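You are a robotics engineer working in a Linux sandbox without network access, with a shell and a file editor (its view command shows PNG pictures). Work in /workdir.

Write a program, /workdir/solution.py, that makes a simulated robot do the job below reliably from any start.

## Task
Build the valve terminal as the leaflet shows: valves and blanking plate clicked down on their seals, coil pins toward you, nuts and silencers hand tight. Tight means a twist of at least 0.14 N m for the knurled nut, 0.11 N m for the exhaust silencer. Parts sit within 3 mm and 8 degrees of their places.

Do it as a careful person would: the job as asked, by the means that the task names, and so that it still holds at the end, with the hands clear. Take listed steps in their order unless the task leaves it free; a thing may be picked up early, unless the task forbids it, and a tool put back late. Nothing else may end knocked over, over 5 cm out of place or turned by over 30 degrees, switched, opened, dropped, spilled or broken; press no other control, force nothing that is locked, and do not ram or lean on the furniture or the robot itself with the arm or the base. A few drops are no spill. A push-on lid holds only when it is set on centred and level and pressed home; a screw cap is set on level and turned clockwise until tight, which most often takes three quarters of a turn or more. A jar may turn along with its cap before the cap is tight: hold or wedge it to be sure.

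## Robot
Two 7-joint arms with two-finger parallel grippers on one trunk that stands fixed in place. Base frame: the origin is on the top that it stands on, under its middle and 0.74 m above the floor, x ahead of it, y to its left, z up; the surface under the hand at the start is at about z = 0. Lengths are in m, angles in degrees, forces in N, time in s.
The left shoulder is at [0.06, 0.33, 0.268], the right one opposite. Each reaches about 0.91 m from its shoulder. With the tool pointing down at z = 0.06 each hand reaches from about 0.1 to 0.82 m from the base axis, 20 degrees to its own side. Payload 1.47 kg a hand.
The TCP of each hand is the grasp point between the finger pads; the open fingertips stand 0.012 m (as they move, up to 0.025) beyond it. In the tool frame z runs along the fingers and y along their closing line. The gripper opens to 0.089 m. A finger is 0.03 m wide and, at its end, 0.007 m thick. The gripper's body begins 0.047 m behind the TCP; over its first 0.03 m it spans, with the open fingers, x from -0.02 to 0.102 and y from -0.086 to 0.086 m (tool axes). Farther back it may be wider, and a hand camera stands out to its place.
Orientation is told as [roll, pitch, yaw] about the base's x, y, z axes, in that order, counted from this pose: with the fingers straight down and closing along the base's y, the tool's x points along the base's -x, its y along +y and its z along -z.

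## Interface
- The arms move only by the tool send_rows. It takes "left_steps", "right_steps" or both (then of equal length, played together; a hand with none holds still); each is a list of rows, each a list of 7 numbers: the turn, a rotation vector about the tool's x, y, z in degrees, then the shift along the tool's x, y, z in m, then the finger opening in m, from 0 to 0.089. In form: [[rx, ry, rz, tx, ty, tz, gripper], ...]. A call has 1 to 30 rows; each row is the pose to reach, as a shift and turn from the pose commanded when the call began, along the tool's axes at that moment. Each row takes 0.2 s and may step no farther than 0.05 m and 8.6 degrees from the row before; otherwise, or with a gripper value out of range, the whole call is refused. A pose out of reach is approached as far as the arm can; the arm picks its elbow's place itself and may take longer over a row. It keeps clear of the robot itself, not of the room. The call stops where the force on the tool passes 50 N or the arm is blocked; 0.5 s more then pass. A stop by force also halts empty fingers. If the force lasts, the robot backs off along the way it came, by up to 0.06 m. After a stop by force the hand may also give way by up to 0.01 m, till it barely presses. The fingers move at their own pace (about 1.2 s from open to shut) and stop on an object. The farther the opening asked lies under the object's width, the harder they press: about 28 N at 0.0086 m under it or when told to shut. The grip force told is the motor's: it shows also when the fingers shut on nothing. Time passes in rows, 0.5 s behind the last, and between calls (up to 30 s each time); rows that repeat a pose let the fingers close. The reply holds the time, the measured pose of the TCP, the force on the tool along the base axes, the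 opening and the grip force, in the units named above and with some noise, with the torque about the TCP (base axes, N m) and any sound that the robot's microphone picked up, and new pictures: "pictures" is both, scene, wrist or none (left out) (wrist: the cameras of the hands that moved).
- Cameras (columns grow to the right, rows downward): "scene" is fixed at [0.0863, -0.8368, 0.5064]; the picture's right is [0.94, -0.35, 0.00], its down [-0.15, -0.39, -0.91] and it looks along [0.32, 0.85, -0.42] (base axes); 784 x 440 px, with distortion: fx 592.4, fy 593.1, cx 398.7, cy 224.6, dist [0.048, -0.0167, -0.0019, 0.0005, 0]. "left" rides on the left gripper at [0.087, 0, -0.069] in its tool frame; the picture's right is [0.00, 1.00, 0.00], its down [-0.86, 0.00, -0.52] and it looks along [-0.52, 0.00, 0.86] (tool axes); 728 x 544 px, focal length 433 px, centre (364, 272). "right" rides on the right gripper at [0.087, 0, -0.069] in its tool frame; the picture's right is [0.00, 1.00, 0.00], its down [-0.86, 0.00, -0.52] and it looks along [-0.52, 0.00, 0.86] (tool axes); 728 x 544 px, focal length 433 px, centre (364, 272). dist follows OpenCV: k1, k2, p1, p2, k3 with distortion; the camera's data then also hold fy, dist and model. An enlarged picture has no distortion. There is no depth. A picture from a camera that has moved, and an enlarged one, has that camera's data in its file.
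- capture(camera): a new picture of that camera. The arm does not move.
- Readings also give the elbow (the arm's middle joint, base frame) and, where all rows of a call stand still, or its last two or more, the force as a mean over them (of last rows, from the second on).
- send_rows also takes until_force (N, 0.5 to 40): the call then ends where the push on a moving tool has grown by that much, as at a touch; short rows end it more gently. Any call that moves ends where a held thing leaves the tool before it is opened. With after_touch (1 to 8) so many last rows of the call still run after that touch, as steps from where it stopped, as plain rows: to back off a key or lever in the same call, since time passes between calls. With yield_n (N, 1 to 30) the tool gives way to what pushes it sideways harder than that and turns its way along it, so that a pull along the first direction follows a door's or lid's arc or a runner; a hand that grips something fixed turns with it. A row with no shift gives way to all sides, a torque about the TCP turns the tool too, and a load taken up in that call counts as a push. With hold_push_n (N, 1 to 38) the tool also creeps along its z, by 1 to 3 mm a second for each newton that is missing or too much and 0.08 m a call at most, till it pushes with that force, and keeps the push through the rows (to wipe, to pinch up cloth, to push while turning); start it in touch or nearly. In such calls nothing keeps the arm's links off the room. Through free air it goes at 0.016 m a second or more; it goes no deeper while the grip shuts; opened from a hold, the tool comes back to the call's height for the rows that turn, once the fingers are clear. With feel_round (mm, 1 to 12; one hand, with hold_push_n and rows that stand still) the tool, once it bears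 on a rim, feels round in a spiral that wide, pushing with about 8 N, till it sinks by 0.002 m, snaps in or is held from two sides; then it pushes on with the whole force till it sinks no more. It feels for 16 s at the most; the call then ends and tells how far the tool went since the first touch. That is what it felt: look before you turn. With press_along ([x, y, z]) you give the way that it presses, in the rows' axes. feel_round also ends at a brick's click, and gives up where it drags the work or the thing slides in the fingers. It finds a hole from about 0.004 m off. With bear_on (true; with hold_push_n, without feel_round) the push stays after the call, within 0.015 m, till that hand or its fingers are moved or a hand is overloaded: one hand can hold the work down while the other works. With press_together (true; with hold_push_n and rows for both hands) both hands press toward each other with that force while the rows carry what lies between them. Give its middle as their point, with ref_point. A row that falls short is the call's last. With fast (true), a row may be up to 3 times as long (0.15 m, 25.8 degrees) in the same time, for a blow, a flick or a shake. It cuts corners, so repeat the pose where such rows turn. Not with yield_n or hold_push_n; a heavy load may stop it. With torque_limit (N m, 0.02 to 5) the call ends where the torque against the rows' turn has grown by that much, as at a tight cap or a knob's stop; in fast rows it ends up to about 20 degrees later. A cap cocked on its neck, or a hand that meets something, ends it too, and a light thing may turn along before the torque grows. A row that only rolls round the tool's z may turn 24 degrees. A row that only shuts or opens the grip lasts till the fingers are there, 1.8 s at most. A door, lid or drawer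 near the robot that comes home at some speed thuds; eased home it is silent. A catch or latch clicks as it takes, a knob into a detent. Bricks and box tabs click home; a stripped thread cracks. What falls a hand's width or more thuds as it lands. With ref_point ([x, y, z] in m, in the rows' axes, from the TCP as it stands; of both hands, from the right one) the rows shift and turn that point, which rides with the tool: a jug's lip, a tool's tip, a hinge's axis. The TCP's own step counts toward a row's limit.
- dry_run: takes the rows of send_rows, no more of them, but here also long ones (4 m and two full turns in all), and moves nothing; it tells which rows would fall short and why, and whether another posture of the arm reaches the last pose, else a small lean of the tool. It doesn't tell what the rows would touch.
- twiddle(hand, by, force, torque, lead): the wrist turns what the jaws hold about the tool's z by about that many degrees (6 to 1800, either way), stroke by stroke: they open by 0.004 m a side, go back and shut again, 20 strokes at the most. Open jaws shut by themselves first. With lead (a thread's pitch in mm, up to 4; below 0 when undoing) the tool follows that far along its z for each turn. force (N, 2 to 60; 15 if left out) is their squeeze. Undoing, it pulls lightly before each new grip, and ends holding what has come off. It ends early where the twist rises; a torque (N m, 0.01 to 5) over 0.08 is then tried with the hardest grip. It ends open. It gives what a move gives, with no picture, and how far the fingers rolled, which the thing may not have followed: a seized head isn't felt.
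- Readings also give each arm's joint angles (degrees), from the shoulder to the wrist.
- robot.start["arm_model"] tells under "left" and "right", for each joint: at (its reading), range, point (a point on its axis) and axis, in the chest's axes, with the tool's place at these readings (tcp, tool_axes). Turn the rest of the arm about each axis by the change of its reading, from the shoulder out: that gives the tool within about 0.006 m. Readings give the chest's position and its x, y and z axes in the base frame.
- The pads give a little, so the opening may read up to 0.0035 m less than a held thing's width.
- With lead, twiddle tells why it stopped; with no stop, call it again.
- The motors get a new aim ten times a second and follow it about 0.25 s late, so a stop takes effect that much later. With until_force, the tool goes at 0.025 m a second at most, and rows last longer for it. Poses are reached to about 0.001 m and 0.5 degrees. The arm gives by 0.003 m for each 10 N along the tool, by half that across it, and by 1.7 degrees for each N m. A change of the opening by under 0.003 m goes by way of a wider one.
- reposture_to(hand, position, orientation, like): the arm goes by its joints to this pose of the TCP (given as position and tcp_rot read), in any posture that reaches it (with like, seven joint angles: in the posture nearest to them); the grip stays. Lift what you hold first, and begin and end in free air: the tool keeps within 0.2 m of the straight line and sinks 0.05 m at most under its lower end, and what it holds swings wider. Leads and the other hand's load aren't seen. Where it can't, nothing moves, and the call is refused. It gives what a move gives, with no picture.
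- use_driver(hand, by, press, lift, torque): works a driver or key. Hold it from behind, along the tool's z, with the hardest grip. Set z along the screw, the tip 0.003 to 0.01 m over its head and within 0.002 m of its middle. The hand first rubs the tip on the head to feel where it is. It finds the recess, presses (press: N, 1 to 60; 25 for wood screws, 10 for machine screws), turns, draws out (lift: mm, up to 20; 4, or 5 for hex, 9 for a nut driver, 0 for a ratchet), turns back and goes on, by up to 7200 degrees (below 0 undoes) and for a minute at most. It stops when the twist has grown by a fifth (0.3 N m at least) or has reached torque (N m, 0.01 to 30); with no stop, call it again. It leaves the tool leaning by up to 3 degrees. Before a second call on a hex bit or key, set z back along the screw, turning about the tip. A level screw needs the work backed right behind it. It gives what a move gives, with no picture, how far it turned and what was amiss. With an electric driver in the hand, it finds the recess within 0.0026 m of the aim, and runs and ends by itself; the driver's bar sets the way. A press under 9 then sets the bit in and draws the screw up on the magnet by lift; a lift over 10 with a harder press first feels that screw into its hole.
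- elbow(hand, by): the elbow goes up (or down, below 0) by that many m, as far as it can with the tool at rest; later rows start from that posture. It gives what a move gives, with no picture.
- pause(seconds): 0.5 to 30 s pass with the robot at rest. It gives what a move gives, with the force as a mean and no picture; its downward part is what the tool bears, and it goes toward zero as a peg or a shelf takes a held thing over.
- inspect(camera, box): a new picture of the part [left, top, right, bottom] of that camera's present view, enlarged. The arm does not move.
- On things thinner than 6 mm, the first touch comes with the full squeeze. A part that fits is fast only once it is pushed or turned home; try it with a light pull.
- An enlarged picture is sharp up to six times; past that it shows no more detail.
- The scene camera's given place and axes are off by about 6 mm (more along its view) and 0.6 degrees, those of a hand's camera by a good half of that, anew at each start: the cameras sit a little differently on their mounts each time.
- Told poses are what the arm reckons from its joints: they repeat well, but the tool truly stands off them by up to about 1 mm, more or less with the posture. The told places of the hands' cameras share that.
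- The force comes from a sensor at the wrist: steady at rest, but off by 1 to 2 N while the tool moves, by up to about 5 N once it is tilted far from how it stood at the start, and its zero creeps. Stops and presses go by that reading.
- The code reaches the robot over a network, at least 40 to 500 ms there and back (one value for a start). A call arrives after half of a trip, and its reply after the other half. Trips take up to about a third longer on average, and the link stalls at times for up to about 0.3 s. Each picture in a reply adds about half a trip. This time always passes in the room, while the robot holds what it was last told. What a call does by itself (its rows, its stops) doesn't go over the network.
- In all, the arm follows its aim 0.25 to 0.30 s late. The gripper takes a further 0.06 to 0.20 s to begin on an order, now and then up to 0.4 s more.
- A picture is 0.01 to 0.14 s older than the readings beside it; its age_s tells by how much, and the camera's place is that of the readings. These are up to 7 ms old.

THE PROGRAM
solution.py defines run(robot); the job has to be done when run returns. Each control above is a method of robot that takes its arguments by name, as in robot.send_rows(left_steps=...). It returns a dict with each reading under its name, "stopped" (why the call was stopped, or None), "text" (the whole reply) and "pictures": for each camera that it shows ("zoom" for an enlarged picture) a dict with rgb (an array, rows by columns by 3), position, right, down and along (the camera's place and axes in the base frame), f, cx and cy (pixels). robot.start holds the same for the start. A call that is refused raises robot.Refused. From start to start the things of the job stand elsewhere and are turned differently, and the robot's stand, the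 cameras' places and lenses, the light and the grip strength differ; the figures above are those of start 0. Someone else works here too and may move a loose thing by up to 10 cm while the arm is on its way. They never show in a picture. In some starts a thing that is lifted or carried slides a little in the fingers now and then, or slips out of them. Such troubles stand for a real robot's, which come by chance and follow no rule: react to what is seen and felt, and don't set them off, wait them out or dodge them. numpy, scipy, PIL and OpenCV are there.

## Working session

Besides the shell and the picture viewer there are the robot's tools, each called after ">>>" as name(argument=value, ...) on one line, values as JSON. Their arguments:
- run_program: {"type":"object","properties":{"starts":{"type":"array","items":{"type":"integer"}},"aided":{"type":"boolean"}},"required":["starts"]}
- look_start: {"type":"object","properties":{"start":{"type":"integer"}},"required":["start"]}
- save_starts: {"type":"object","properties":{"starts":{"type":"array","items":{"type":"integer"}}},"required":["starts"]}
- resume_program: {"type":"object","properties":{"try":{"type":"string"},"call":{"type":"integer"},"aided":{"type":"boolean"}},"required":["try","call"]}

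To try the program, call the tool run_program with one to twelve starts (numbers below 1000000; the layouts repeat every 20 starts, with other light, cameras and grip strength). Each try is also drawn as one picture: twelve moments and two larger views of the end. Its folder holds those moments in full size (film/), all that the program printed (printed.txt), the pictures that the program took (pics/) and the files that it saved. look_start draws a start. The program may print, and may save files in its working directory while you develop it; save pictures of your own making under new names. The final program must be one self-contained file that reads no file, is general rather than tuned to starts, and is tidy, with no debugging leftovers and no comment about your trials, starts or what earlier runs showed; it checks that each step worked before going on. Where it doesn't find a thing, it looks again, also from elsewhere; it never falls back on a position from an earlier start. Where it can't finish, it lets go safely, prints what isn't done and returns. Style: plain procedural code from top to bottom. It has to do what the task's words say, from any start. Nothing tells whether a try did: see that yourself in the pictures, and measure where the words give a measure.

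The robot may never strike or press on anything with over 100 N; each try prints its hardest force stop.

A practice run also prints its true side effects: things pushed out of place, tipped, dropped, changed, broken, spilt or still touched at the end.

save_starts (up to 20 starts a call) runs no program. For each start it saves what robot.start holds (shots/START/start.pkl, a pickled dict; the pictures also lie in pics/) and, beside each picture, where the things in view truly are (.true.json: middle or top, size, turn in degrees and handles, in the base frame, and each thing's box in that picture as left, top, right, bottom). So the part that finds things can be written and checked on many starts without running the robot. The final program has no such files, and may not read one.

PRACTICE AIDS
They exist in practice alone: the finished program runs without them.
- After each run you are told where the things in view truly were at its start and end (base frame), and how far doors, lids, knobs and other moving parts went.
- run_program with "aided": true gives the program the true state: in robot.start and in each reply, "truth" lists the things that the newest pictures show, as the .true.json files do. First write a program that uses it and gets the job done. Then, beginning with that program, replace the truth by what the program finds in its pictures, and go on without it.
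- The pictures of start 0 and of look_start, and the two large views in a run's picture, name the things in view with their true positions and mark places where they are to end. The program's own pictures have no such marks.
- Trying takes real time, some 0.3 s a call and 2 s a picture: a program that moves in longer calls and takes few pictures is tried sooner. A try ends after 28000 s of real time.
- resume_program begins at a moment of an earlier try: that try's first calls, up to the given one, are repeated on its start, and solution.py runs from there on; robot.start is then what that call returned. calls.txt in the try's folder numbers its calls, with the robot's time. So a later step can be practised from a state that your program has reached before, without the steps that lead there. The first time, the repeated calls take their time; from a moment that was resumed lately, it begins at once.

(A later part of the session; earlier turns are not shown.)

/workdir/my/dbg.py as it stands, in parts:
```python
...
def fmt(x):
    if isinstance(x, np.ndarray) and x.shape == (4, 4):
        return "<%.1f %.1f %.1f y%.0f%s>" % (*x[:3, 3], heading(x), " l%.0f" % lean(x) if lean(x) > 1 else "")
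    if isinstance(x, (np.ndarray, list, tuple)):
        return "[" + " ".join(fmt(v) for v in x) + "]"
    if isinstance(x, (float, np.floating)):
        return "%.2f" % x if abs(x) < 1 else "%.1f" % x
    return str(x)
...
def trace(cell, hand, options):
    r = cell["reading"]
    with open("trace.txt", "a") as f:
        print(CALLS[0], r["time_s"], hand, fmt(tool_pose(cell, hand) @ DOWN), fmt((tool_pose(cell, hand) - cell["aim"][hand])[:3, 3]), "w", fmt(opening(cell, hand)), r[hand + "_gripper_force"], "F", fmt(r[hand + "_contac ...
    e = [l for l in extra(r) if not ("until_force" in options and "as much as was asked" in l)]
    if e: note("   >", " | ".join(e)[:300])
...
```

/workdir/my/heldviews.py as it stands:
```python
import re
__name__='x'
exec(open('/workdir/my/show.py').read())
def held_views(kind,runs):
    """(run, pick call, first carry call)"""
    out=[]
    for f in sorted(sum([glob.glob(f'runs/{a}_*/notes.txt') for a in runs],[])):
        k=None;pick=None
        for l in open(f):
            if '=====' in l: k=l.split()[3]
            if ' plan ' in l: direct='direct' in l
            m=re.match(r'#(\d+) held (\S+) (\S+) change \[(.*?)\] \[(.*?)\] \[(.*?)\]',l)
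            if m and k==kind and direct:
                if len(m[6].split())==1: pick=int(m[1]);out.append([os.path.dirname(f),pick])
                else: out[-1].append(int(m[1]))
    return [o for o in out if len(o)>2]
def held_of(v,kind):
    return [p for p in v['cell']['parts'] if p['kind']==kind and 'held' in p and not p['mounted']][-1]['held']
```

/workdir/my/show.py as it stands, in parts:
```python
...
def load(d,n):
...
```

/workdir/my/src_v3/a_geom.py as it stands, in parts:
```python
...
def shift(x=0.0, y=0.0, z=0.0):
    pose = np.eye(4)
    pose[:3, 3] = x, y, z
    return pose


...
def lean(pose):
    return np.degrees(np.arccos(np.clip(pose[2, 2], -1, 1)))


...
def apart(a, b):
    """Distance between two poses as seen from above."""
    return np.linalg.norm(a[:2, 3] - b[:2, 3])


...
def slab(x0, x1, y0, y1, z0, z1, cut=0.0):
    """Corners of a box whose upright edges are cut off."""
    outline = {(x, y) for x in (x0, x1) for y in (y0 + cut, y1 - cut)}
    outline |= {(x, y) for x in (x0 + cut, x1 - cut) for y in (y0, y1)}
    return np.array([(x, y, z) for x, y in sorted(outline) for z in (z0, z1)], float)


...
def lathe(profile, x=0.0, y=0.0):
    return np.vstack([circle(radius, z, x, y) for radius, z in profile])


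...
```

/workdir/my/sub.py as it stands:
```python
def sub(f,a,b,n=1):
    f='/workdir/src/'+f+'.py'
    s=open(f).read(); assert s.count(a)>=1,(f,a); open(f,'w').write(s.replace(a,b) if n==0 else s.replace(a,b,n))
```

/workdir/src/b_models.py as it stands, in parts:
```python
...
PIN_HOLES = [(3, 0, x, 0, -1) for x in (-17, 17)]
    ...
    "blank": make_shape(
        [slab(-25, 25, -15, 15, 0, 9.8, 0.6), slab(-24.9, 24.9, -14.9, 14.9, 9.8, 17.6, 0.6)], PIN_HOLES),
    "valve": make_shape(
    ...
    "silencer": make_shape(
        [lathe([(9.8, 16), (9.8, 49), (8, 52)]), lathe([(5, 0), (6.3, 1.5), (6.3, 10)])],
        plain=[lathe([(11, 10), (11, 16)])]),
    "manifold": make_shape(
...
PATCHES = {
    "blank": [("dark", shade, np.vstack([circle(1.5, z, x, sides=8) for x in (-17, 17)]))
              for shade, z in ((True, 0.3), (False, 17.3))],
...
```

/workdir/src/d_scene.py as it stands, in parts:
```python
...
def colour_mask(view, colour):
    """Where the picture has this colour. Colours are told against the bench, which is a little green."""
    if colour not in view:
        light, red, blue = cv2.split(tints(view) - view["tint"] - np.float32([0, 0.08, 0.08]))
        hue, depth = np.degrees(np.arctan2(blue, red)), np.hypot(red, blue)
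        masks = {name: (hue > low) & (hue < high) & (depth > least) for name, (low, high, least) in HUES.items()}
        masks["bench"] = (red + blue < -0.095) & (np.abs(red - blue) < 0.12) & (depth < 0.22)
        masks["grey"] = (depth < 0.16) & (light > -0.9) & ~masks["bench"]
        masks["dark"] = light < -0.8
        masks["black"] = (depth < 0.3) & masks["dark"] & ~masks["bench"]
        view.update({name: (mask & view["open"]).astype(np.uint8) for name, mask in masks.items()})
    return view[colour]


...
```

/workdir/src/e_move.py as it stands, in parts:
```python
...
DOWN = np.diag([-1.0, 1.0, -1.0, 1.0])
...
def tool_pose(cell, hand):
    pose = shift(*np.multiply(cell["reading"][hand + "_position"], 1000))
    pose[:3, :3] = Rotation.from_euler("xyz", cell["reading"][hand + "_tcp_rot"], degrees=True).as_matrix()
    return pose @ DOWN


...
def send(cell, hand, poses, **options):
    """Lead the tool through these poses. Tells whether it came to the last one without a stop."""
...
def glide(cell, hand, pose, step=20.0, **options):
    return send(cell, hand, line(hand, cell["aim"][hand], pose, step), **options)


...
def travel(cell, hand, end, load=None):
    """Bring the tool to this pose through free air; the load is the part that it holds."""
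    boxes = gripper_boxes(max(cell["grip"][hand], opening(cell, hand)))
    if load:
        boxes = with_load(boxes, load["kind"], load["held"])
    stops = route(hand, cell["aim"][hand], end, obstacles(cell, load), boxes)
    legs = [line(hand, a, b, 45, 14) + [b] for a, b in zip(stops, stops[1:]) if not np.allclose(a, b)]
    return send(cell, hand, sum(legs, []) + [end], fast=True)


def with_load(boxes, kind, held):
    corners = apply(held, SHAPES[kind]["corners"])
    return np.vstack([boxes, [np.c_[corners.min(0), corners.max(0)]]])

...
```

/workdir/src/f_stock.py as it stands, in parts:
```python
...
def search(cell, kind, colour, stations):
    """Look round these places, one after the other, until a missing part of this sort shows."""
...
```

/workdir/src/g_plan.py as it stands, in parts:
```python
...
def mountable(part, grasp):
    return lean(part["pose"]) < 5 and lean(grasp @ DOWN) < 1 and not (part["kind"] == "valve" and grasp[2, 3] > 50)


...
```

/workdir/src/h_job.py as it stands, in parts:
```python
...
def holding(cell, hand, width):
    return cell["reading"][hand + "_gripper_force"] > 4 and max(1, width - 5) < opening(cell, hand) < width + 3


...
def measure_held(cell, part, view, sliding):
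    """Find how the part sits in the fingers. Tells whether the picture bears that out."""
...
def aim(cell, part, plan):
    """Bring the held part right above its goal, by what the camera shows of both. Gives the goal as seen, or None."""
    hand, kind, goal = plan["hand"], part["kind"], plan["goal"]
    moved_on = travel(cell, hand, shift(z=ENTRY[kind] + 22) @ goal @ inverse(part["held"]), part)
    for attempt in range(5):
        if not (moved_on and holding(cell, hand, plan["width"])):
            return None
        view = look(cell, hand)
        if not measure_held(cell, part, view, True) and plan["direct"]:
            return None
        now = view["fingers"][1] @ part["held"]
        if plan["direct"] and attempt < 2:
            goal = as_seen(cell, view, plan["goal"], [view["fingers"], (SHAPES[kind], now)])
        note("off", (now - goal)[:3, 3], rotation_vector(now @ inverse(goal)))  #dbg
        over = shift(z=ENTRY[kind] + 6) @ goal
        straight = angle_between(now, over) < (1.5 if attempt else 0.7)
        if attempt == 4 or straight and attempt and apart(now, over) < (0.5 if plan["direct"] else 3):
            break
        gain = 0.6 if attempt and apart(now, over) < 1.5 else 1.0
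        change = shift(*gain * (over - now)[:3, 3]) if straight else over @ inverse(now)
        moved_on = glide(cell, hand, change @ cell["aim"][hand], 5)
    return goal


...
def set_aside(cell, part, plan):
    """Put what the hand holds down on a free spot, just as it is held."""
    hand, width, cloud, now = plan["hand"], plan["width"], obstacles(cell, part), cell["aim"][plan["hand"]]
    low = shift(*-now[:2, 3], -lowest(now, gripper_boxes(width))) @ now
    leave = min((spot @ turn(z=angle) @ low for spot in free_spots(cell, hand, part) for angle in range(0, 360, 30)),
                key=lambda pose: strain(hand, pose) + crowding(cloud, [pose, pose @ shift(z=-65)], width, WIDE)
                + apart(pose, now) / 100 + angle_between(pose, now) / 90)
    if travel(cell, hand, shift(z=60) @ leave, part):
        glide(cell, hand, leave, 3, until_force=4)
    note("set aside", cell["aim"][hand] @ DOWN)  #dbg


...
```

```bash
cd /workdir; cp -r src my/src_v4; python3 - <<'E'
import re,glob
import numpy as np
n=0;h=np.zeros(12,int)
for f in sorted(glob.glob('runs/024_*/trace.txt')+glob.glob('runs/015_*/trace.txt')):
    for l in open(f):
        m=re.search(r'> \[(.*?)\] w',l);e=np.linalg.norm(np.array(m[1].split(),float))
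        if 'stopped' not in l and 'feel_round' not in l:
            h[min(11,int(e))]+=1
            if e>6.5: print(f[5:16],l[:200].strip())
print(h)
E
cat src/f_stock.py
```

```text
015_start37 344 530.0 right <409.9 147.8 143.5 y180 l7> [5.5 0.43 4.4] w 28.1 26.2 F [0.30 0.30 -1.1] J [30, 34, 29, 87, -11, 66, 60] {} []
015_start37 346 531.2 right <410.8 147.3 141.5 y-180 l7> [5.8 0.36 3.5] w 28.1 26.5 F [0.20 0.40 -1.0] J [30, 35, 29, 87, -11, 66, 60] {} []
015_start37 349 536.4 right <410.4 147.4 120.6 y-180 l7> [5.4 0.46 3.8] w 34.4 0.0 F [0.20 0.40 -0.20] J [30, 36, 28, 89, -12, 63, 60] {} []
015_start37 350 537.6 right <412.9 147.3 140.4 y180 l7> [5.6 0.26 3.7] w 34.4 0.0 F [0.30 0.50 -0.60] J [30, 35, 28, 87, -11, 66, 59] {} []
015_start40 353 583.2 right <98.1 -223.7 30.2 y-89 l30> [-3.0 5.2 -3.2] w 37.5 0.1 F [0.30 0.10 0.60] J [48, -23, 39, 174, 11, 54, -19] {'until_force': 7} []
015_start40 354 585.1 right <98.1 -223.5 30.3 y-89 l30> [-3.0 5.4 -3.1] w 27.9 27.7 F [0.30 0.20 0.60] J [48, -23, 39, 174, 11, 54, -19] {} []
015_start40 356 586.7 right <97.9 -223.5 41.6 y-89 l30> [-3.2 5.4 -3.8] w 27.9 28.2 F [0.50 -0.10 -0.40] J [50, -26, 38, 174, 12, 58, -20] {'until_force': 12} []
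015_start40 358 592.4 right <318.7 -356.1 83.6 y173 l30> [-6.1 -0.38 -4.3] w 27.9 28.3 F [0.10 0.20 -0.30] J [-4, -1, -2, 144, 0, 67, 1] {'fast': True} []
015_start40 360 593.9 right <328.2 -355.4 71.9 y174 l33> [-5.5 0.05 -4.1] w 27.9 28.2 F [-0.20 -0.20 0.00] J [-4, 5, -2, 140, 0, 68, 0] {} []
015_start40 498 1183.1 left <158.4 -132.2 240.8 y103> [7.7 12.8 0.80] w 88.7 0.1 F [0.60 -0.30 0.20] J [-17, -20, 87, 114, 21, 69, -15] {'fast': True} ['left hand out of reach, approached as far as the arm can: r
015_start40 504 1192.7 left <153.7 -125.2 170.0 y93> [-6.0 17.2 0.00] w 88.7 0.1 F [0.40 -0.50 0.30] J [8, 10, 73, 123, -12, 55, 0] {'fast': True} ['left hand out of reach, approached as far as the arm can: row 1
015_start40 576 1377.5 right <350.8 -99.3 128.7 y-102> [-0.57 1.5 7.2] w 0.00 19.6 F [-5.1 -1.9 15.7] J [11, -11, 27, 146, 8, 45, -46] {'fast': True} []
015_start40 578 1380.8 right <352.4 -99.1 129.2 y-102> [1.0 1.7 7.7] w 0.00 20.3 F [-5.9 -1.4 16.5] J [11, -11, 27, 145, 7, 45, -45] {'fast': True} []
015_start40 580 1383.9 right <352.1 -99.3 129.0 y-102> [0.73 1.5 7.5] w 0.00 21.9 F [-6.4 -1.5 17.2] J [12, -11, 27, 145, 7, 45, -45] {'fast': True} []
015_start40 582 1387.1 right <352.2 -99.7 128.7 y-101> [0.83 1.1 7.2] w 0.00 21.8 F [-5.9 -1.4 17.2] J [12, -11, 27, 146, 7, 45, -46] {'fast': True} []
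015_start40 584 1390.3 right <353.2 -99.2 129.4 y-102> [1.8 1.6 7.9] w 0.00 21.8 F [-4.1 -2.9 17.8] J [12, -11, 27, 145, 7, 45, -45] {'fast': True} []
015_start42 233 426.9 left <289.3 721.1 274.5 y-120> [4.3 1.4 -5.5] w 56.7 0.0 F [0.40 -0.50 -0.20] J [1, -8, -57, 114, -7, 72, 6] {'fast': True} []
024_start43 228 398.2 left <239.2 -204.7 107.7 y125> [-0.33 -1.1 6.7] w 59.6 0.1 F [0.20 -0.10 0.00] J [28, 37, 52, 102, -34, 58, 38] {'fast': True} []
024_start43 230 402.8 left <241.3 -203.8 27.4 y125> [-0.89 -1.8 6.6] w 59.6 0.1 F [0.50 -0.10 0.60] J [32, 44, 45, 104, -40, 49, 42] {'until_force': 7} []
024_start43 231 404.7 left <241.5 -203.7 27.5 y125> [-0.69 -1.7 6.7] w 50.0 28.0 F [0.70 0.20 0.60] J [32, 44, 45, 104, -40, 49, 42] {} []
024_start43 233 407.8 left <241.7 -204.0 39.9 y125> [-0.49 -2.0 7.1] w 50.0 27.7 F [0.40 0.00 -0.60] J [32, 43, 46, 104, -39, 50, 41] {'until_force': 9} []
024_start43 234 409.6 left <238.7 -204.3 107.8 y125> [-0.83 -0.68 6.8] w 50.0 27.3 F [0.60 -0.20 -0.60] J [28, 37, 52, 102, -34, 58, 38] {} []
024_start43 567 1154.8 right <347.7 -200.3 59.4 y-60> [-6.4 1.6 0.09] w 19.6 26.0 F [-0.40 0.20 0.70] J [34, -10, -10, 160, -3, 30, -94] {} []
024_start43 569 1157.9 right <347.4 -200.8 71.5 y-60> [-6.7 1.1 0.19] w 19.6 25.8 F [-0.40 0.60 0.00] J [34, -12, -10, 160, -4, 33, -94] {'until_force': 9} []
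024_start43 571 1163.7 right <379.9 145.5 112.2 y-20> [-9.5 1.5 1.2] w 19.6 25.7 F [-0.20 0.40 -0.30] J [52, 27, 5, 101, -3, 52, -103] {'fast': True} []
024_start44 345 578.5 right <198.4 191.8 174.1 y137> [4.7 -8.3 4.1] w 88.7 0.0 F [-0.20 0.00 -0.10] J [-44, -46, 100, 102, 47, 74, 87] {'fast': True} ['right hand out of reach, approached as far as the arm can: r
024_start44 347 590.0 right <198.3 190.2 170.7 y138> [4.6 -9.9 0.70] w 88.7 0.1 F [0.00 0.00 -0.20] J [-44, -44, 102, 103, 46, 72, 87] {'fast': True} ['right hand out of reach, approached as far as the arm can: r
024_start44 349 591.0 right <199.5 190.7 171.2 y143> [-26.0 -10.8 1.2] w 88.7 0.1 F [0.20 -0.10 0.10] J [-44, -43, 103, 103, 45, 72, 83] {'fast': True} ['right hand out of reach, approached as far as the arm can:
024_start54 664 1422.9 left <272.7 -106.6 84.8 y-153 l6> [7.9 -1.9 -1.9] w 19.7 27.1 F [0.00 -0.10 -0.60] J [37, 17, 26, 124, -2, 42, 91] {'fast': True} []
024_start58 490 860.7 right <397.9 -39.8 125.7 y-49> [-1.3 4.6 5.2] w 26.4 4.7 F [-7.0 2.2 11.6] J [21, 4, 20, 131, -2, 45, -89] {'fast': True} []
024_start58 491 862.4 right <398.5 -39.9 128.1 y-49> [-0.68 4.5 7.6] w 18.4 10.0 F [-9.9 0.20 18.1] J [21, 3, 20, 131, -1, 45, -90] {} []
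024_start58 493 864.8 right <400.6 -40.1 126.9 y-54> [1.4 4.3 6.4] w 25.2 2.2 F [0.10 0.50 11.2] J [21, 4, 20, 131, -2, 45, -84] {'fast': True} []
024_start58 592 1114.7 left <537.6 149.4 108.7 y180> [-4.3 -3.5 3.8] w 28.4 0.1 F [-0.30 0.70 0.10] J [-14, 20, 37, 117, -16, 48, 31] {'fast': True} []
024_start58 597 1123.8 left <542.7 153.3 40.4 y180> [-3.9 -3.4 4.1] w 18.0 23.6 F [0.60 0.30 0.10] J [-11, 29, 32, 117, -23, 40, 36] {'until_force': 9} []
024_start58 598 1125.5 left <538.0 149.9 109.3 y180> [-3.9 -3.0 4.4] w 18.0 23.7 F [0.60 0.40 0.20] J [-14, 20, 37, 117, -16, 48, 31] {} []
024_start58 599 1129.6 left <386.8 -160.1 155.9 y-131> [-6.3 -1.7 5.3] w 18.0 23.6 F [-0.30 0.80 0.00] J [20, 35, 47, 93, -28, 64, 122] {'fast': True} []
[3756 2089  586  192  120   75   29   11    4    1    2    3]
# ---------------------------------------------------------------- knowing what lies where

KIT = {("seal", "orange"): 5, ("valve", "yellow"): 1, ("valve", "green"): 1, ("valve", "red"): 1, ("valve", "blue"): 1,
       ("coil", "black"): 4, ("silencer", "brown"): 2, ("blank", "grey"): 1, ("nut", "grey"): 4}
PASS_MARK = {"seal": 0.35, "valve": 0.25, "coil": 0.36, "silencer": 0.3, "blank": 0.27, "nut": 0.32}


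def viewpoint(cell, x, y, z, yaw=180, pitch=0):
    return cell["manifold"] @ shift(x, y, z) @ turn(y=pitch) @ turn(z=yaw) @ DOWN


def look_from(cell, hand, poses):
    give_way(cell, hand)
    views = []
    for pose in poses:
        cell["grip"][hand] = WIDE
        if not travel(cell, hand, pose):
            park(cell, hand)
            travel(cell, hand, pose)
        views.append(look(cell, hand))
    return views


def three_sides(cell, place, height):
    """A hand, and poses for it that show a place from three sides."""
    above = shift(*place[:2], height)
    hand = min(SIDE, key=lambda hand: abs(apart(above, SHOULDER[hand]) - 400) + 130 * parked(cell, hand))
    cloud, boxes, poses = obstacles(cell), gripper_boxes(WIDE), []
    for roll in (-120, 0, 120) if wrist_roll(hand, cell["aim"][hand]) < 0 else (120, 0, -120):
        for inward in np.linspace(0, 1, 11):
            pose = shift(*inward * (cell["manifold"] - above)[:2, 3]) @ above
            pose = pose @ turn(z=bearing(hand, pose) + 180 + roll) @ DOWN @ shift(25)
            if clearance(cloud, pose, boxes) > 14 and 220 < apart(pose, SHOULDER[hand]) < 620:
                break
        poses.append(pose)
    return hand, poses


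def look_round(cell, place, height):
    return look_from(cell, *three_sides(cell, place, height))


def bench_area(cell):
    return np.array([0, cell["manifold"][1, 3] - 460]), (760, 950)


def survey(cell):
    """Find the manifold, true up both cameras on it and map the bench. Tells whether that worked."""
    for hand in SIDE:
        unwind(cell, hand)
    for x, y in itertools.product((360, 440, 280), (80, -80, 240)):
        cell["manifold"] = find_manifold(*look_from(cell, "left", [shift(x, y, 310) @ turn(z=180) @ DOWN]))
        if cell["manifold"] is not None:
            break
    else:
        return False
    everything, measured = [], []
    for hand, side in SIDE.items():
        for rise in (0, 25, 50):
            views = look_from(cell, hand, [shift(z=rise) @ pose for pose in (
                viewpoint(cell, 60, 230 * side, 310, pitch=-25), viewpoint(cell, -30, 230 * side, 300),
                shift(270, 60 * side, 280) @ turn(z=180) @ DOWN, viewpoint(cell, 0, 110 * side, 240, 180 + 90 * side),
                viewpoint(cell, 10, 0, 230, pitch=-10), viewpoint(cell, 0, -60 * side, 170, 180 - 90 * side))])
            fit = fit_mount(views, cell["manifold"])
            if fit:
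                break
        else:
            return False
        cell["mount"][hand], cell["manifold"] = fit
        cell["tint"][hand] = bench_tint(views, cell["manifold"])
        everything += [dict(view, pose=view["told"] @ fit[0], tint=cell["tint"][hand]) for view in views]
        measured.append([*fit[1][:2, 3], heading(fit[1])])
        note("mount", hand, fit[0][:3, 3], rotation_vector(fit[0]), measured[-1])  #dbg
    x, y, angle = np.mean(measured, axis=0)
    cell["manifold"] = shift(x, y) @ turn(z=angle)
    cell["fixed"] += [(SHAPES[name], cell["manifold"]) for name in ("manifold", "room")]
    leaflet = find_leaflet(everything, cell["manifold"])
    if leaflet is not None:
        cell["fixed"].append((SHAPES["leaflet"], leaflet))
    for kind, colour in KIT:
        for pose in newcomers(cell, everything, kind, colour, [resting(kind, z=RACK * (kind == "seal"))]):
            remember(cell, kind, colour, pose)
        if kind == "seal" and len(cell["parts"]) > 1:
            places = sorted((part["pose"][:2, 3] for part in cell["parts"]), key=lambda place: place[1])
            along = places[-1] - places[0]
            cell["fixed"].append((SHAPES["rack"], shift(*(places[0] + along / 2))
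                                  @ turn(z=np.degrees(np.arctan2(-along[0], along[1])))))
    cell["clutter"] = find_clutter(everything, bench_area(cell), known_things(cell))
    parts = [(SHAPES[part["kind"]], part["pose"]) for part in cell["parts"]]
    without_parts = [dict(view, open=view["open"] & ~outline_mask(view, parts, 6)) for view in everything]
    cell["backdrop"] = {(kind, colour): without_parts for kind, colour in KIT if not lacking(cell, kind, colour)}
    return True


def lacking(cell, kind, colour):
    """How many parts of this sort have no known place."""
    return KIT[kind, colour] - sum((part["kind"], part["colour"]) == (kind, colour) for part in cell["parts"])


def loose_parts(cell, kind, colour):
    return [part for part in cell["parts"] if (part["kind"], part["colour"], part["mounted"]) == (kind, colour, False)]


def remember(cell, kind, colour, pose):
    cell["parts"].append({"kind": kind, "colour": colour, "pose": pose, "mounted": False})
    cell["clutter"] = cell["clutter"][gap_to(SHAPES[kind], pose, cell["clutter"]) > 20]


def forget(cell, part, *places):
    """Note that the part is missing: it is to be sought round these places and where it last lay."""
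    cell["parts"] = [other for other in cell["parts"] if other is not part]
    cell["missing"].append((part["kind"], part["colour"], [*places, part["pose"][:3, 3]]))


def stands_out(cell, views, kind, colour, points):
    """Whether the views show more of the part's colour at these points than the bench has without its parts."""
    backdrop = cell["backdrop"].get((kind, colour), [])
    return colour_share(views, colour, points) > 1.3 * colour_share(backdrop, colour, points)


def newcomers(cell, views, kind, colour, rests):
    """The poses of those parts of one sort in the views whose places aren't known."""
    found = find_parts(views, kind, colour, bench_area(cell), rests, known_things(cell))
    for score, pose in found[:lacking(cell, kind, colour) + 1]: note("found" if score > PASS_MARK[kind] else "rejected", kind, colour, score, pose, stands_out(cell, views, kind, colour, core_of(kind, pose)))  #dbg
    poses = [pose for score, pose in found
             if score > PASS_MARK[kind] * (1 if stands_out(cell, views, kind, colour, core_of(kind, pose)) else 1.4)]
    return poses[:lacking(cell, kind, colour)]


def recheck(cell, views, part, share):
    """Measure a loose part anew if the views show this share of it, or forget it if it is gone."""
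    kind, middle = part["kind"], middle_of(part["kind"], part["pose"])
    views = [view for view in best_views(views, middle, BLOB_SIZE[kind], known_things(cell, part))
             if pixels_per_mm(view, middle) > 1.1]
    if not views or in_sight(views[0], project(views[0], apply(part["pose"], SHAPES[kind]["skin"]))).mean() < share:
        return
    others = nearby(known_things(cell, part), middle)
    _, pose = sweep(views, SHAPES[kind], part["pose"], lattice(8, 1), 1.0, others)
    score, pose = settle(views, kind, part["colour"], pose, others)
    if score < 0.5:
        fresh, turned = fit_part(views, kind, part["colour"], middle, [pose], others)
        score, pose = (fresh, twin(kind, turned, pose)) if fresh > 1.15 * score else (score, pose)
    note("   again" if score > PASS_MARK[kind] else "lost", kind, part["colour"], score, pose)  #dbg
    if score > PASS_MARK[kind]:
        part["pose"] = pose
    else:
        forget(cell, part)


def take_stock(cell, views, wanted=None):
    """Bring the places of the loose parts up to date; that of the wanted one even if it is partly hidden."""
    for part in cell["parts"]:
        if not part["mounted"]:
            recheck(cell, views, part, 0.45 if part is wanted else 0.8)


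def same_sort(cell, kind, colour):
    return [(SHAPES[kind], part["pose"]) for part in cell["parts"] if (part["kind"], part["colour"]) == (kind, colour)]


def patches(cell, views, kind, colour, middle, reach, top, others):
    """Places round the middle, up to this height, where the part's colour shows apart from the other things."""
    walls = [(shape, pose) for shape, pose in cell["fixed"] if shape["corners"][:, 2].max() > 100]
    places = blobs(views, kind, colour, range(4, top, 8), (middle[:2] - reach, (2 * reach, 2 * reach)), others)
    return [place for place in places[:40] if not nearby(others + walls, place, 3)]


def suspects(cell, views, kind, colour, middle, reach):
    """Patches of the part's colour that nothing known accounts for. Grey and black tell only on the bare bench."""
    top, others = (115, same_sort(cell, kind, colour)) if colour in HUES else (30, known_things(cell))
    return [place for place in patches(cell, views, kind, colour, middle, reach, top, others)
            if stands_out(cell, views, kind, colour, place + lattice(6, 3))]


def picture_terminal(cell):
    """Keep views of the terminal as it stands: a grey or black part that falls on it shows only as a change."""
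    hand, poses = three_sides(cell, apply(cell["manifold"], (-20, 0, 0)), 250)
    cell["before"] = hand, poses, look_from(cell, hand, poses)
    take_stock(cell, cell["before"][2])


def changes(cell, kind, colour):
    """Places on and round the terminal where the part's colour has newly appeared."""
    hand, poses, earlier = cell["before"]
    views = look_from(cell, hand, poses)
    for view, old in zip(views, earlier):
        view[colour] = colour_mask(view, colour) & changed(view, old)
    return patches(cell, views, kind, colour, cell["manifold"][:3, 3], 250, 115, same_sort(cell, kind, colour))


def examine(cell, kind, colour, place):
    """Look closely at a place, and note the part that lies there, however it lies."""
    views = look_round(cell, place, 170)
    take_stock(cell, views)
    others = known_things(cell)
    if colour in HUES or not nearby(others, place, 25):
        near = suspects(cell, views, kind, colour, place, 80)
        place = next((spot for spot in near if np.linalg.norm((spot - place)[:2]) < 40), place)
    score, pose = fit_part(views, kind, colour, place, all_rests(kind), others)
    note("examined", kind, place, score, pose, truth_near(cell, kind, place))  #dbg
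    if score < 0.45 or nearby(others, place, 45):
        fresh, askew = fit_askew(views, kind, colour, place, others)
        note("askew", fresh, askew)  #dbg
        score, pose = (fresh, twin(kind, askew, np.eye(4))) if fresh > 1.12 * score else (score, pose)
    if score > PASS_MARK[kind]:
        remember(cell, kind, colour, pose)


def leads(cell, kind, colour, stations):
    """Places where a missing part may lie: plain sightings as they come, then the doubtful ones."""
    doubtful = []
    for number, station in enumerate(stations):
        views = look_round(cell, station, 240)
        take_stock(cell, views)
        yield from (middle_of(kind, pose) for pose in newcomers(cell, views, kind, colour, all_rests(kind)))
        spots = suspects(cell, views, kind, colour, station, 250)
        note("suspects", spots[:4])  #dbg
        doubtful += spots[:2]
        if colour in HUES:
            yield from spots[:1]
        elif number == 0 and cell["before"]:
            spots = changes(cell, kind, colour); note("changes", spots[:5])  #dbg
            yield from spots[:2]  #dbg yield from changes(cell, kind, colour)[:2]
    yield from doubtful


def search(cell, kind, colour, stations):
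    """Look round these places, one after the other, until a missing part of this sort shows."""
    missing, tried = lacking(cell, kind, colour), []
    for spot in leads(cell, kind, colour, stations) if missing else ():
        if all(np.linalg.norm(spot - other) > 20 for other in tried):
            tried.append(spot)
            examine(cell, kind, colour, spot)
            if lacking(cell, kind, colour) < missing:
                return


def search_everywhere(cell, kind, colour):
    search(cell, kind, colour, apply(cell["manifold"], [
        (0, 0, 0), (-130, 100, 0), (70, 100, 0), (70, 320, 0), (-110, 320, 0),
        (-130, -100, 0), (70, -100, 0), (70, -290, 0), (-110, -290, 0)]))
```

```bash
cd /workdir; cat my/sub.py; grep -h "out of reach" runs/024_start44/trace.txt | head -2 | cut -c150-500; cat > /tmp/e.py <<'E'
exec(open('/workdir/my/sub.py').read())
sub('b_models','''        [lathe([(9.8, 16), (9.8, 49), (8, 52)]), lathe([(5, 0), (6.3, 1.5), (6.3, 10)])],
        plain=[lathe([(11, 10), (11, 16)])]),''','''        [lathe([(9.45, 18), (9.45, 49.5), (7.9, 52)]), lathe([(10.15, 11), (10.15, 18.5)]),
         lathe([(4.3, 0), (5.6, 2.3), (5.6, 11)])]),''')
sub('b_models','''[slab(-25, 25, -15, 15, 0, 9.8, 0.6), slab(-24.9, 24.9, -14.9, 14.9, 9.8, 17.6, 0.6)], PIN_HOLES),''',
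'''[slab(-24.8, 24.8, -14.6, 14.6, 0.2, 9.6, 0.9), slab(-24.5, 24.5, -14.55, 14.55, 9.6, 17.6, 0.9)], PIN_HOLES),''')
sub('b_models','''"blank": [("dark", shade,''','''"blank": [("pit", shade,''')
sub('d_scene','''        masks["black"] =''','''        masks["pit"] = masks["dark"] & (cv2.morphologyEx(light, cv2.MORPH_BLACKHAT, np.ones((31, 31))) > 0.25)
        masks["black"] =''')
sub('e_move','''    return send(cell, hand, sum(legs, []) + [end], fast=True)
''','''    send(cell, hand, sum(legs, []) + [end], fast=True)
    miss = np.linalg.norm((tool_pose(cell, hand) - end)[:3, 3])
    if miss > 3:
        cell["aim"][hand] = tool_pose(cell, hand)
    return not cell["reading"]["stopped"] and (miss <= 3 or miss < 20 and glide(cell, hand, end))
''')
sub('g_plan','''    return lean(part["pose"]) < 5 and lean(grasp @ DOWN) < 1 and not (part["kind"] == "valve" and grasp[2, 3] > 50)
''','''    """Whether the part can go on its seat in this grasp. Off a nut's middle, the fingers would sweep over the next one."""
    unfit = part["kind"] == "valve" and grasp[2, 3] > 50 or part["kind"] == "nut" and apart(grasp, np.eye(4)) > 1
    return lean(part["pose"]) < 5 and lean(grasp @ DOWN) < 1 and not unfit
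''')
sub('h_job','''        if not measure_held(cell, part, view, True) and plan["direct"]:
            return None
''','''        well_held = measure_held(cell, part, view, True) and (kind != "nut" or abs(part["held"][0, 3]) < 3)
        if plan["direct"] and not well_held:
            return None
''')
sub('h_job','''    if travel(cell, hand, shift(z=60) @ leave, part):
        glide(cell, hand, leave, 3, until_force=4)
''','''    if travel(cell, hand, shift(z=60) @ leave, part) or holding(cell, hand, width):
        glide(cell, hand, shift(z=(leave - cell["aim"][hand])[2, 3]) @ cell["aim"][hand], 3, until_force=4)
''')
E
python3 /tmp/e.py
cat > my/t15.py <<'E'
exec(open('/workdir/my/heldviews.py').read())
LOG=[]
note=lambda *a:LOG.append(a)
for kind in sys.argv[1:]:
  for h in held_views(kind,['013','015','024']):
    v1=load(h[0],h[2]);part={'kind':kind,'held':held_of(v1,kind).copy()};x0=part['held'][0,3];del LOG[:]
    for i,n in enumerate(h[1:6]): measure_held(None,part,load(h[0],n),i>0)
    print(h[0][5:],h[1],'dx %.1f'%LOG[0][4][0],' '.join('(%.2f l%.1f r%.2f%s)'%(a[1],a[2],a[6][0]/max(a[6][1:] or [a[6][0]*.9])*.9,' CH'+fmt(a[4]) if np.linalg.norm(a[4])>1 else '') for a in LOG),flush=True)
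E
python3 my/t15.py silencer > /tmp/a.txt & python3 my/t15.py blank; wait; cat /tmp/a.txt
```

```text
def sub(f,a,b,n=1):
    f='/workdir/src/'+f+'.py'
    s=open(f).read(); assert s.count(a)>=1,(f,a); open(f,'w').write(s.replace(a,b) if n==0 else s.replace(a,b,n))
d out of reach, approached as far as the arm can: row 6 (row 6: the arm would meet the other arm; short by 0.013 m and 1.0 degrees)']
d out of reach, approached as far as the arm can: row 24 (row 24: the arm would meet the other arm; short by 0.01 m and 0.0 degrees)']
013_start20 136 dx 0.1 (0.93 l1.0 r1.00) (0.90 l1.0 r0.93) (0.89 l1.0 r1.00) (0.90 l1.0 r1.00) (0.90 l1.0 r1.00)
013_start21 142 dx 0.2 (0.92 l1.0 r1.00) (0.89 l1.0 r1.04) (0.91 l1.0 r0.99) (0.93 l1.0 r1.00) (0.94 l1.0 r1.00)
013_start26 139 dx 0.2 (0.84 l1.0 r1.00) (0.86 l1.0 r0.99) (0.90 l1.0 r0.98) (0.88 l1.0 r0.98) (0.87 l1.0 r0.98)
013_start31 143 dx 0.2 (0.87 l1.0 r1.00) (0.85 l1.0 r1.03) (0.92 l1.0 r1.00)
013_start35 127 dx 0.2 (0.94 l1.0 r1.00) (0.82 l1.0 r0.99) (0.87 l1.0 r1.00) (0.89 l1.0 r1.00) (0.86 l1.0 r1.00)
015_start32 155 dx 0.2 (0.90 l1.0 r1.00) (0.89 l1.0 r1.01) (0.90 l1.0 r0.99) (0.88 l1.0 r1.01)
015_start33 143 dx 0.1 (0.95 l1.0 r1.00) (0.86 l1.0 r0.99) (0.89 l1.0 r1.01) (0.90 l1.0 r1.00)
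015_start37 137 dx 0.2 (0.90 l1.0 r1.00) (0.88 l1.0 r1.01) (0.89 l1.0 r1.00)
015_start40 162 dx 0.1 (0.89 l1.0 r1.00) (0.86 l1.0 r1.09) (0.91 l1.0 r1.00)
015_start41 159 dx 0.1 (0.91 l1.0 r1.00) (0.89 l1.0 r0.99) (0.90 l1.0 r1.00) (0.88 l1.0 r1.00) (0.90 l1.0 r1.00)
015_start42 135 dx 0.1 (0.82 l1.0 r1.00) (0.86 l1.0 r1.00) (0.89 l1.0 r0.99) (0.91 l1.0 r1.00) (0.91 l1.0 r1.00)
015_start45 140 dx 0.2 (0.86 l1.0 r1.00) (0.91 l1.0 r1.01) (0.94 l1.0 r1.00) (0.90 l1.0 r1.03) (0.93 l1.0 r1.11)
015_start49 139 dx 0.2 (0.94 l1.0 r1.00) (0.90 l1.0 r0.99) (0.89 l1.0 r1.06)
024_start43 135 dx 0.2 (0.87 l1.0 r1.00) (0.86 l1.0 r1.00) (0.86 l1.0 r1.00) (0.86 l1.0 r1.00)
024_start44 198 dx 0.2 (0.89 l1.0 r1.00) (0.89 l1.0 r0.96) (0.89 l1.0 r1.05) (0.89 l1.0 r1.03)
024_start44 246 dx 0.1 (0.94 l1.0 r1.00) (0.93 l1.0 r1.00) (0.96 l1.0 r1.00)
024_start47 155 dx 0.2 (0.96 l1.0 r1.00) (0.93 l1.0 r1.00) (0.95 l1.0 r1.03) (0.92 l1.0 r0.98) (0.91 l1.0 r0.98)
024_start48 156 dx 0.1 (0.88 l1.0 r1.00) (0.86 l1.0 r1.01) (0.89 l1.0 r1.00) (0.86 l1.0 r0.99) (0.86 l1.0 r1.00)
024_start50 138 dx 1.0 (0.95 l1.0 r1.00 CH[1.0 -0.16 -0.00]) (0.89 l1.0 r1.03 CH[-0.85 0.69 0.01]) (0.91 l1.0 r1.00)
024_start54 166 dx 0.1 (0.90 l1.0 r1.00) (0.83 l1.0 r1.04) (0.86 l1.0 r1.00) (0.88 l1.0 r1.00) (0.85 l1.0 r1.00)
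024_start56 149 dx 0.1 (0.96 l1.0 r1.00) (0.89 l1.0 r0.75 CH[-1.1 0.30 3.8]) (0.92 l1.0 r1.02) (0.89 l1.0 r1.01) (0.88 l1.0 r0.98)
024_start58 147 dx 0.1 (0.81 l1.0 r1.00) (0.89 l1.0 r0.99) (0.88 l1.0 r0.97) (0.89 l1.0 r0.98) (0.87 l1.0 r0.96)
024_start58 189 dx 0.2 (0.94 l1.0 r1.00) (0.93 l1.0 r0.97) (0.92 l1.0 r0.98) (0.89 l1.0 r0.96) (0.90 l1.0 r0.97)
024_start58 229 dx 0.1 (0.96 l1.0 r1.00) (0.92 l1.0 r0.99) (0.89 l1.0 r0.96) (0.89 l1.0 r0.97) (0.89 l1.0 r1.02)
013_start26 489 dx -0.1 (0.92 l1.0 r1.00) (0.87 l1.0 r1.00) (0.87 l1.0 r1.00) (0.87 l1.0 r1.00) (0.90 l1.0 r1.00)
013_start26 519 dx -0.1 (0.94 l1.0 r1.00) (0.90 l1.0 r0.97 CH[1.0 0.04 0.01]) (0.90 l1.0 r0.97)
013_start31 577 dx 0.0 (0.92 l1.0 r1.00) (0.89 l1.0 r0.99) (0.91 l1.0 r1.00)
013_start31 601 dx -0.1 (0.88 l1.0 r1.00) (0.92 l1.0 r1.00) (0.91 l1.0 r1.00) (0.92 l1.0 r0.99) (0.92 l1.0 r1.00)
013_start35 622 dx -0.1 (0.91 l1.0 r1.00) (0.93 l1.0 r0.99) (0.89 l1.0 r1.00) (0.93 l1.0 r0.99) (0.93 l1.0 r0.99)
013_start35 667 dx -0.1 (0.89 l1.0 r1.00) (0.94 l1.0 r0.99) (0.92 l1.0 r1.00)
015_start32 468 dx -0.2 (0.91 l1.0 r1.00) (0.96 l1.0 r1.00) (0.94 l1.0 r0.95) (0.95 l1.0 r0.96) (0.95 l1.0 r0.97)
015_start32 499 dx 0.2 (0.92 l1.0 r1.00) (0.92 l1.0 r0.98) (0.82 l1.0 r0.91) (0.84 l1.0 r0.94) (0.85 l1.0 r0.94)
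015_start33 503 dx 0.2 (0.91 l1.0 r1.00) (0.90 l1.0 r1.00) (0.93 l1.0 r1.00)
015_start33 528 dx 0.1 (0.86 l1.0 r1.00) (0.86 l1.0 r0.97) (0.83 l1.0 r1.00) (0.86 l1.0 r1.00) (0.84 l1.0 r1.00)
015_start37 505 dx -0.1 (0.92 l1.0 r1.00) (0.93 l1.0 r1.00) (0.93 l1.0 r1.00)
015_start37 529 dx -0.1 (0.90 l1.0 r1.00) (0.90 l1.0 r1.00) (0.73 l1.0 r1.00) (0.76 l1.0 r0.99) (0.80 l1.0 r1.00)
015_start41 514 dx -0.0 (0.86 l1.0 r1.00) (0.84 l1.0 r1.02) (0.84 l1.0 r1.00) (0.83 l1.0 r1.00) (0.84 l1.0 r1.00)
015_start41 612 dx -0.3 (0.85 l1.0 r1.00) (0.86 l1.0 r1.00) (0.92 l1.0 r1.00)
015_start41 635 dx 0.0 (0.96 l1.0 r1.00) (0.94 l1.0 r0.98) (0.95 l1.0 r1.00) (0.95 l1.0 r0.99) (0.94 l1.0 r1.00)
015_start42 572 dx 0.0 (0.82 l1.0 r1.00) (0.84 l1.0 r0.99) (0.87 l1.0 r1.00) (0.88 l1.0 r1.00) (0.86 l1.0 r1.00)
015_start42 601 dx -0.1 (0.30 l1.0 r1.00 CH[-0.06 1.0 -0.00]) (0.89 l1.0 r1.44 CH[-0.06 -1.4 0.01]) (0.88 l1.0 r1.00) (0.87 l1.0 r1.00) (0.87 l1.0 r0.99)
015_start45 492 dx -0.0 (0.92 l1.0 r1.00) (0.89 l1.0 r0.99) (0.88 l1.0 r1.00)
015_start45 518 dx -0.1 (0.91 l1.0 r1.00) (0.91 l1.0 r0.99) (0.91 l1.0 r1.00)
015_start49 479 dx -0.2 (0.91 l1.0 r1.00) (0.93 l1.0 r1.00) (0.93 l1.0 r1.00) (0.89 l1.0 r1.00) (0.91 l1.0 r0.97)
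015_start49 527 dx 0.0 (0.89 l1.0 r1.00) (0.89 l1.0 r1.03) (0.88 l1.0 r1.02) (0.88 l1.0 r1.02) (0.89 l1.0 r1.01)
015_start49 572 dx 0.0 (0.82 l1.0 r1.00) (0.89 l1.0 r1.00) (0.87 l1.0 r1.00)
024_start43 568 dx -0.2 (0.88 l1.0 r1.00) (0.90 l1.0 r1.00) (0.87 l1.0 r1.00) (0.88 l1.0 r1.00) (0.88 l1.0 r1.00)
024_start43 612 dx 0.2 (0.88 l1.0 r1.00) (0.85 l1.0 r1.00) (0.86 l1.0 r1.00) (0.89 l1.0 r1.00) (0.89 l1.0 r1.00)
024_start44 905 dx -0.0 (0.81 l1.0 r1.00) (0.76 l1.0 r0.99) (0.86 l1.0 r1.00)
024_start44 941 dx -0.2 (0.87 l1.0 r1.00) (0.88 l1.0 r0.97) (0.86 l1.0 r1.00) (0.83 l1.0 r1.00) (0.83 l1.0 r1.00)
024_start47 626 dx -0.1 (0.88 l1.0 r1.00) (0.89 l1.0 r1.00) (0.90 l1.0 r0.98)
024_start47 662 dx -0.0 (0.94 l1.0 r1.00) (0.93 l1.0 r1.00) (0.92 l1.0 r1.00) (0.92 l1.0 r1.00)
024_start48 601 dx 0.2 (0.88 l1.0 r1.00) (0.82 l1.0 r1.00) (0.82 l1.0 r1.00) (0.86 l1.0 r1.00) (0.84 l1.0 r1.00)
024_start48 655 dx -0.1 (0.88 l1.0 r1.00) (0.90 l1.0 r1.00) (0.80 l1.0 r1.00)
024_start48 707 dx 0.3 (0.91 l1.0 r1.00) (0.87 l1.0 r0.99) (0.89 l1.0 r0.99) (0.88 l1.0 r0.98)
024_start50 612 dx -0.1 (0.95 l1.0 r1.00) (0.91 l1.0 r0.99) (0.96 l1.0 r1.00) (0.93 l1.0 r0.98) (0.93 l1.0 r0.99)
024_start50 652 dx -0.1 (0.80 l1.0 r1.00) (0.85 l1.0 r0.97) (0.83 l1.0 r0.98) (0.82 l1.0 r0.97) (0.84 l1.0 r0.98)
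024_start54 626 dx 0.0 (0.88 l1.0 r1.00) (0.86 l1.0 r1.00) (0.92 l1.0 r1.00) (0.88 l1.0 r1.00) (0.89 l1.0 r0.98)
024_start54 685 dx -0.0 (0.93 l1.0 r1.00) (0.87 l1.0 r0.99) (0.88 l1.0 r1.00) (0.86 l1.0 r1.00) (0.90 l1.0 r0.98)
024_start54 729 dx -0.2 (0.93 l1.0 r1.00) (0.89 l1.0 r1.02) (0.88 l1.0 r1.00) (0.86 l1.0 r1.00) (0.87 l1.0 r1.00)
024_start56 637 dx -0.2 (0.82 l1.0 r1.00) (0.90 l1.0 r0.98) (0.88 l1.0 r0.99) (0.91 l1.0 r0.97) (0.88 l1.0 r0.99)
024_start56 676 dx 0.2 (0.86 l1.0 r1.00) (0.89 l1.0 r0.99) (0.83 l1.0 r1.01)
024_start58 656 dx -0.1 (0.85 l1.0 r1.00) (0.89 l1.0 r0.98) (0.92 l1.0 r0.98) (0.93 l1.0 r0.97) (0.92 l1.0 r0.97)
024_start58 712 dx -0.1 (0.86 l1.0 r1.00) (0.90 l1.0 r1.00) (0.92 l1.0 r0.98) (0.94 l1.0 r0.99)
024_start58 752 dx -0.1 (0.89 l1.0 r1.00) (0.88 l1.0 r1.00) (0.86 l1.0 r0.99) (0.86 l1.0 r1.00) (0.86 l1.0 r1.00)
```

```bash
cd /workdir; head -30 my/t2.py; echo ------; head -30 my/t9.py; echo -----; cat my/x1.py; echo ----; cat my/pdrop.py; cat my/build.py; cat my/mkcp.py
```

```text
exec(open('/workdir/my/off.py').read())
for s in map(int,sys.argv[1:]):
    V=cal_views(s);M=CAL[s,'left'][1];T=truth_of(s);t0=time.time()
    cell={"parts": [], "fixed": [(SHAPES["robot"], np.eye(4))],"clutter": np.zeros((0, 3)),'mount':{},'backdrop':{},'tint':{},'aim':{h:rest_pose(h) for h in SIDE}}
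    look_from=lambda c,h,p:[v for v in V if v['hand']==h][:len(p)]
    find_manifold=lambda v:M;unwind=lambda *a:0
    note=lambda *a:print(*map(fmt,a)) if a[0]=='rejected' and a[3]>.2 or a[0]=='found' and a[3]<.4 else 0
    survey(cell)
    print(s,len(cell['parts']),['MISS '+k for k,Q in T if not any(p['kind']==k and apart(p['pose'],Q)<8 for p in cell['parts'])],'t %.0f'%(time.time()-t0))
    o=[];t0=time.time()
    for kind,col,seat in steps():
        seat=cell['manifold']@seat
        if not loose_parts(cell,kind,col): continue
        part=min(loose_parts(cell,kind,col),key=lambda p:apart(p['pose'],seat))
        P=list(itertools.islice(plans(cell,part,seat,[]),1))
        o.append('%s:%s'%(kind[:3],'NONE' if not P else '%s%.0f%s'%(P[0][0]['hand'][0],P[0][0]['cost'],'ROUGH' if P[0][0]['rough'] else ('s' if P[0][1][0]['short']>9 else '') if P[0][1][0]['direct'] else '*t%.0f'%lean(P[0][0]['grasp']@DOWN))))
        part['pose']=seat;part['mounted']=True
    print('  ',*o,'t %.0f'%(time.time()-t0))
import resource;print('Maximum',resource.getrusage(0).ru_maxrss//1000)
------
exec(open('/workdir/my/off.py').read())
def state(f):
    c,n,_=pickle.load(open(f,'rb'));c['fixed']=[(SHAPES[k],p) for k,p in c['fixed']];c['clutter']=c['clutter'].astype(float);return c,steps()[-n]
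if __name__=='__main__':
  for f in sys.argv[1:]:
    c,(kind,col,seat)=state('runs/'+f);seat=c['manifold']@seat
    for part in loose_parts(c,kind,col):
        t0=time.time();print(kind,fmt(part['pose']))
        for plan,ends in itertools.islice(plans(c,part,seat,[]),6):
            take=part['pose']@plan['grasp'];print('  ',plan['hand'],plan['rough'],'%.0f'%plan['cost'],plan['width'],fmt(take@DOWN),fmt(apply(take,(0,0,-247))),ends and ends[0]['direct'],'%.1f'%(time.time()-t0))
        t0=time.time();print([fmt(p@DOWN) for p in route(plan['hand'],rest_pose(plan['hand']),stand_off(take,40),obstacles(c,part),gripper_boxes(40))],time.time()-t0)
-----
def tr(cell, hand="right"):
    r = cell["robot"].capture(camera="scene"); T = r["truth"]; T = T["things"] if isinstance(T, dict) else T
    print([(t["name"][-4:], [round(x * 1000) for x in t["centre"]], t.get("yaw"), t.get("tilt")) for t in T if t["name"] in ("knurled nut",) and t["centre"][1] < -0.03])
def st(cell, tag, hand="right"):
    r = cell["reading"]; print(tag, r["time_s"], fmt(tool_pose(cell, hand) @ DOWN), "w", fmt(opening(cell, hand)), r[hand + "_gripper_force"], "F", fmt(r[hand + "_contact_force"]), "M", r[hand + "_moment"], "J7", r[hand + "_joint angles"][6], extra(r))
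def begin(robot):
    global T0; T0 = time.time()
    cell = {"robot": robot, "reading": robot.pause(seconds=0.5)}
    cell["aim"] = {h: tool_pose(cell, h) for h in SIDE}; cell["grip"] = {h: opening(cell, h) for h in SIDE}
    return cell
----
import random
RNG = random.Random()
_rows_for, _send = rows_for, send
DROP = [None]; DROPS = [0]
def rows_for(cell, hand, poses):
    r = _rows_for(cell, hand, poses)
    if DROP[0] is not None:
        for row in r[hand + "_steps"][DROP[0]:]: row[6] = min(0.089, (opening(cell, hand) + 5) / 1000)
    return r
def send(cell, hand, poses, **options):
    f, names = sys._getframe(), []
    while f: names.append(f.f_code.co_name); f = f.f_back
    carrying = cell["reading"][hand + "_gripper_force"] > 4 and opening(cell, hand) > 3 and set(options) <= {"fast"} and "set_grip" not in names
    p = 0.25 if "pick_up" in names else 0.75 if "travel" in names and "aim" in names else 0.7 if "aim" in names else 0
    if carrying and DROPS[0] < 1 and RNG.random() < p:
        DROPS[0] += 1
        k = RNG.randrange(0, max(1, min(len(poses), 26) - 2))
        DROP[0] = k
        _send(cell, hand, (poses + poses[-1:] * 4)[:k + 4], **options)
        DROP[0] = None
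        note("DROP", names[1:3], cell["aim"][hand] @ DOWN)
        _send(cell, hand, [cell["aim"][hand]] * 3)
        return False
    return _send(cell, hand, poses, **options)
_checkpoint = checkpoint
def checkpoint(cell, left):
    DROPS[0] = 0; RNG.seed(int(cell["manifold"][1, 3] * 1000) + len(left))
    _checkpoint(cell, left)
_steps = steps
def steps():
    s = _steps()
    return [s[i] for i in (0, 1, 2, 5, 6, 7, 10, 11, 14, 18, 19)]
_install = install
def install(cell, kind, colour, seat):
    done = _install(cell, kind, colour, seat)
    if not done: note("FAILED", kind, colour); print("failed", kind, colour)
    return done or kind in ("blank", "nut", "silencer") or kind == "coil" and sum(p["mounted"] for p in cell["parts"] if p["kind"] == "coil")
#!/usr/bin/env python3
# build.py            -> development build
# build.py cpNN.pkl   -> development build that resumes from a checkpoint
# build.py final      -> clean build
import sys,glob,re,pickle
s=''.join(open(f).read().rstrip('\n')+'\n\n\n' for f in sorted(glob.glob('/workdir/src/[a-z]_*.py'))).rstrip('\n')+'\n'
a=sys.argv[1] if len(sys.argv)>1 else ''
if a=='final':
    out=[]
    for l in s.split('\n'):
        if '#dbg' in l:
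            alt=l.split('#dbg')[1].strip()
            if alt: out.append(re.match(' *',l).group()+alt)
        else: out.append(l)
    s='\n'.join(out)
else:
    s+=open('/workdir/my/dbg.py').read()
    for a in sys.argv[1:]:
        if a.endswith('.py'): s+='\n'+open(a).read()
        else: b=open(a,'rb').read();s+='RESUME = %r\n'%b;print('call',pickle.loads(b)[2])
compile(s,'solution.py','exec')
open('/workdir/solution.py','w').write(s);print(len(s.split('\n')),'lines')
# mkcp.py run call steps_left [parts_from_call] -> my/cp.pkl
import pickle,sys
d='/workdir/runs/'+sys.argv[1];n=int(sys.argv[2])
c=pickle.load(open(f'{d}/v{n:03d}.pkl','rb'))['cell']
if len(sys.argv)>4: c['parts']=pickle.load(open(f'{d}/v{int(sys.argv[4]):03d}.pkl','rb'))['cell']['parts'];c['missing']=[]
pickle.dump((c,int(sys.argv[3]),n),open('/workdir/my/cp.pkl','wb'))
```

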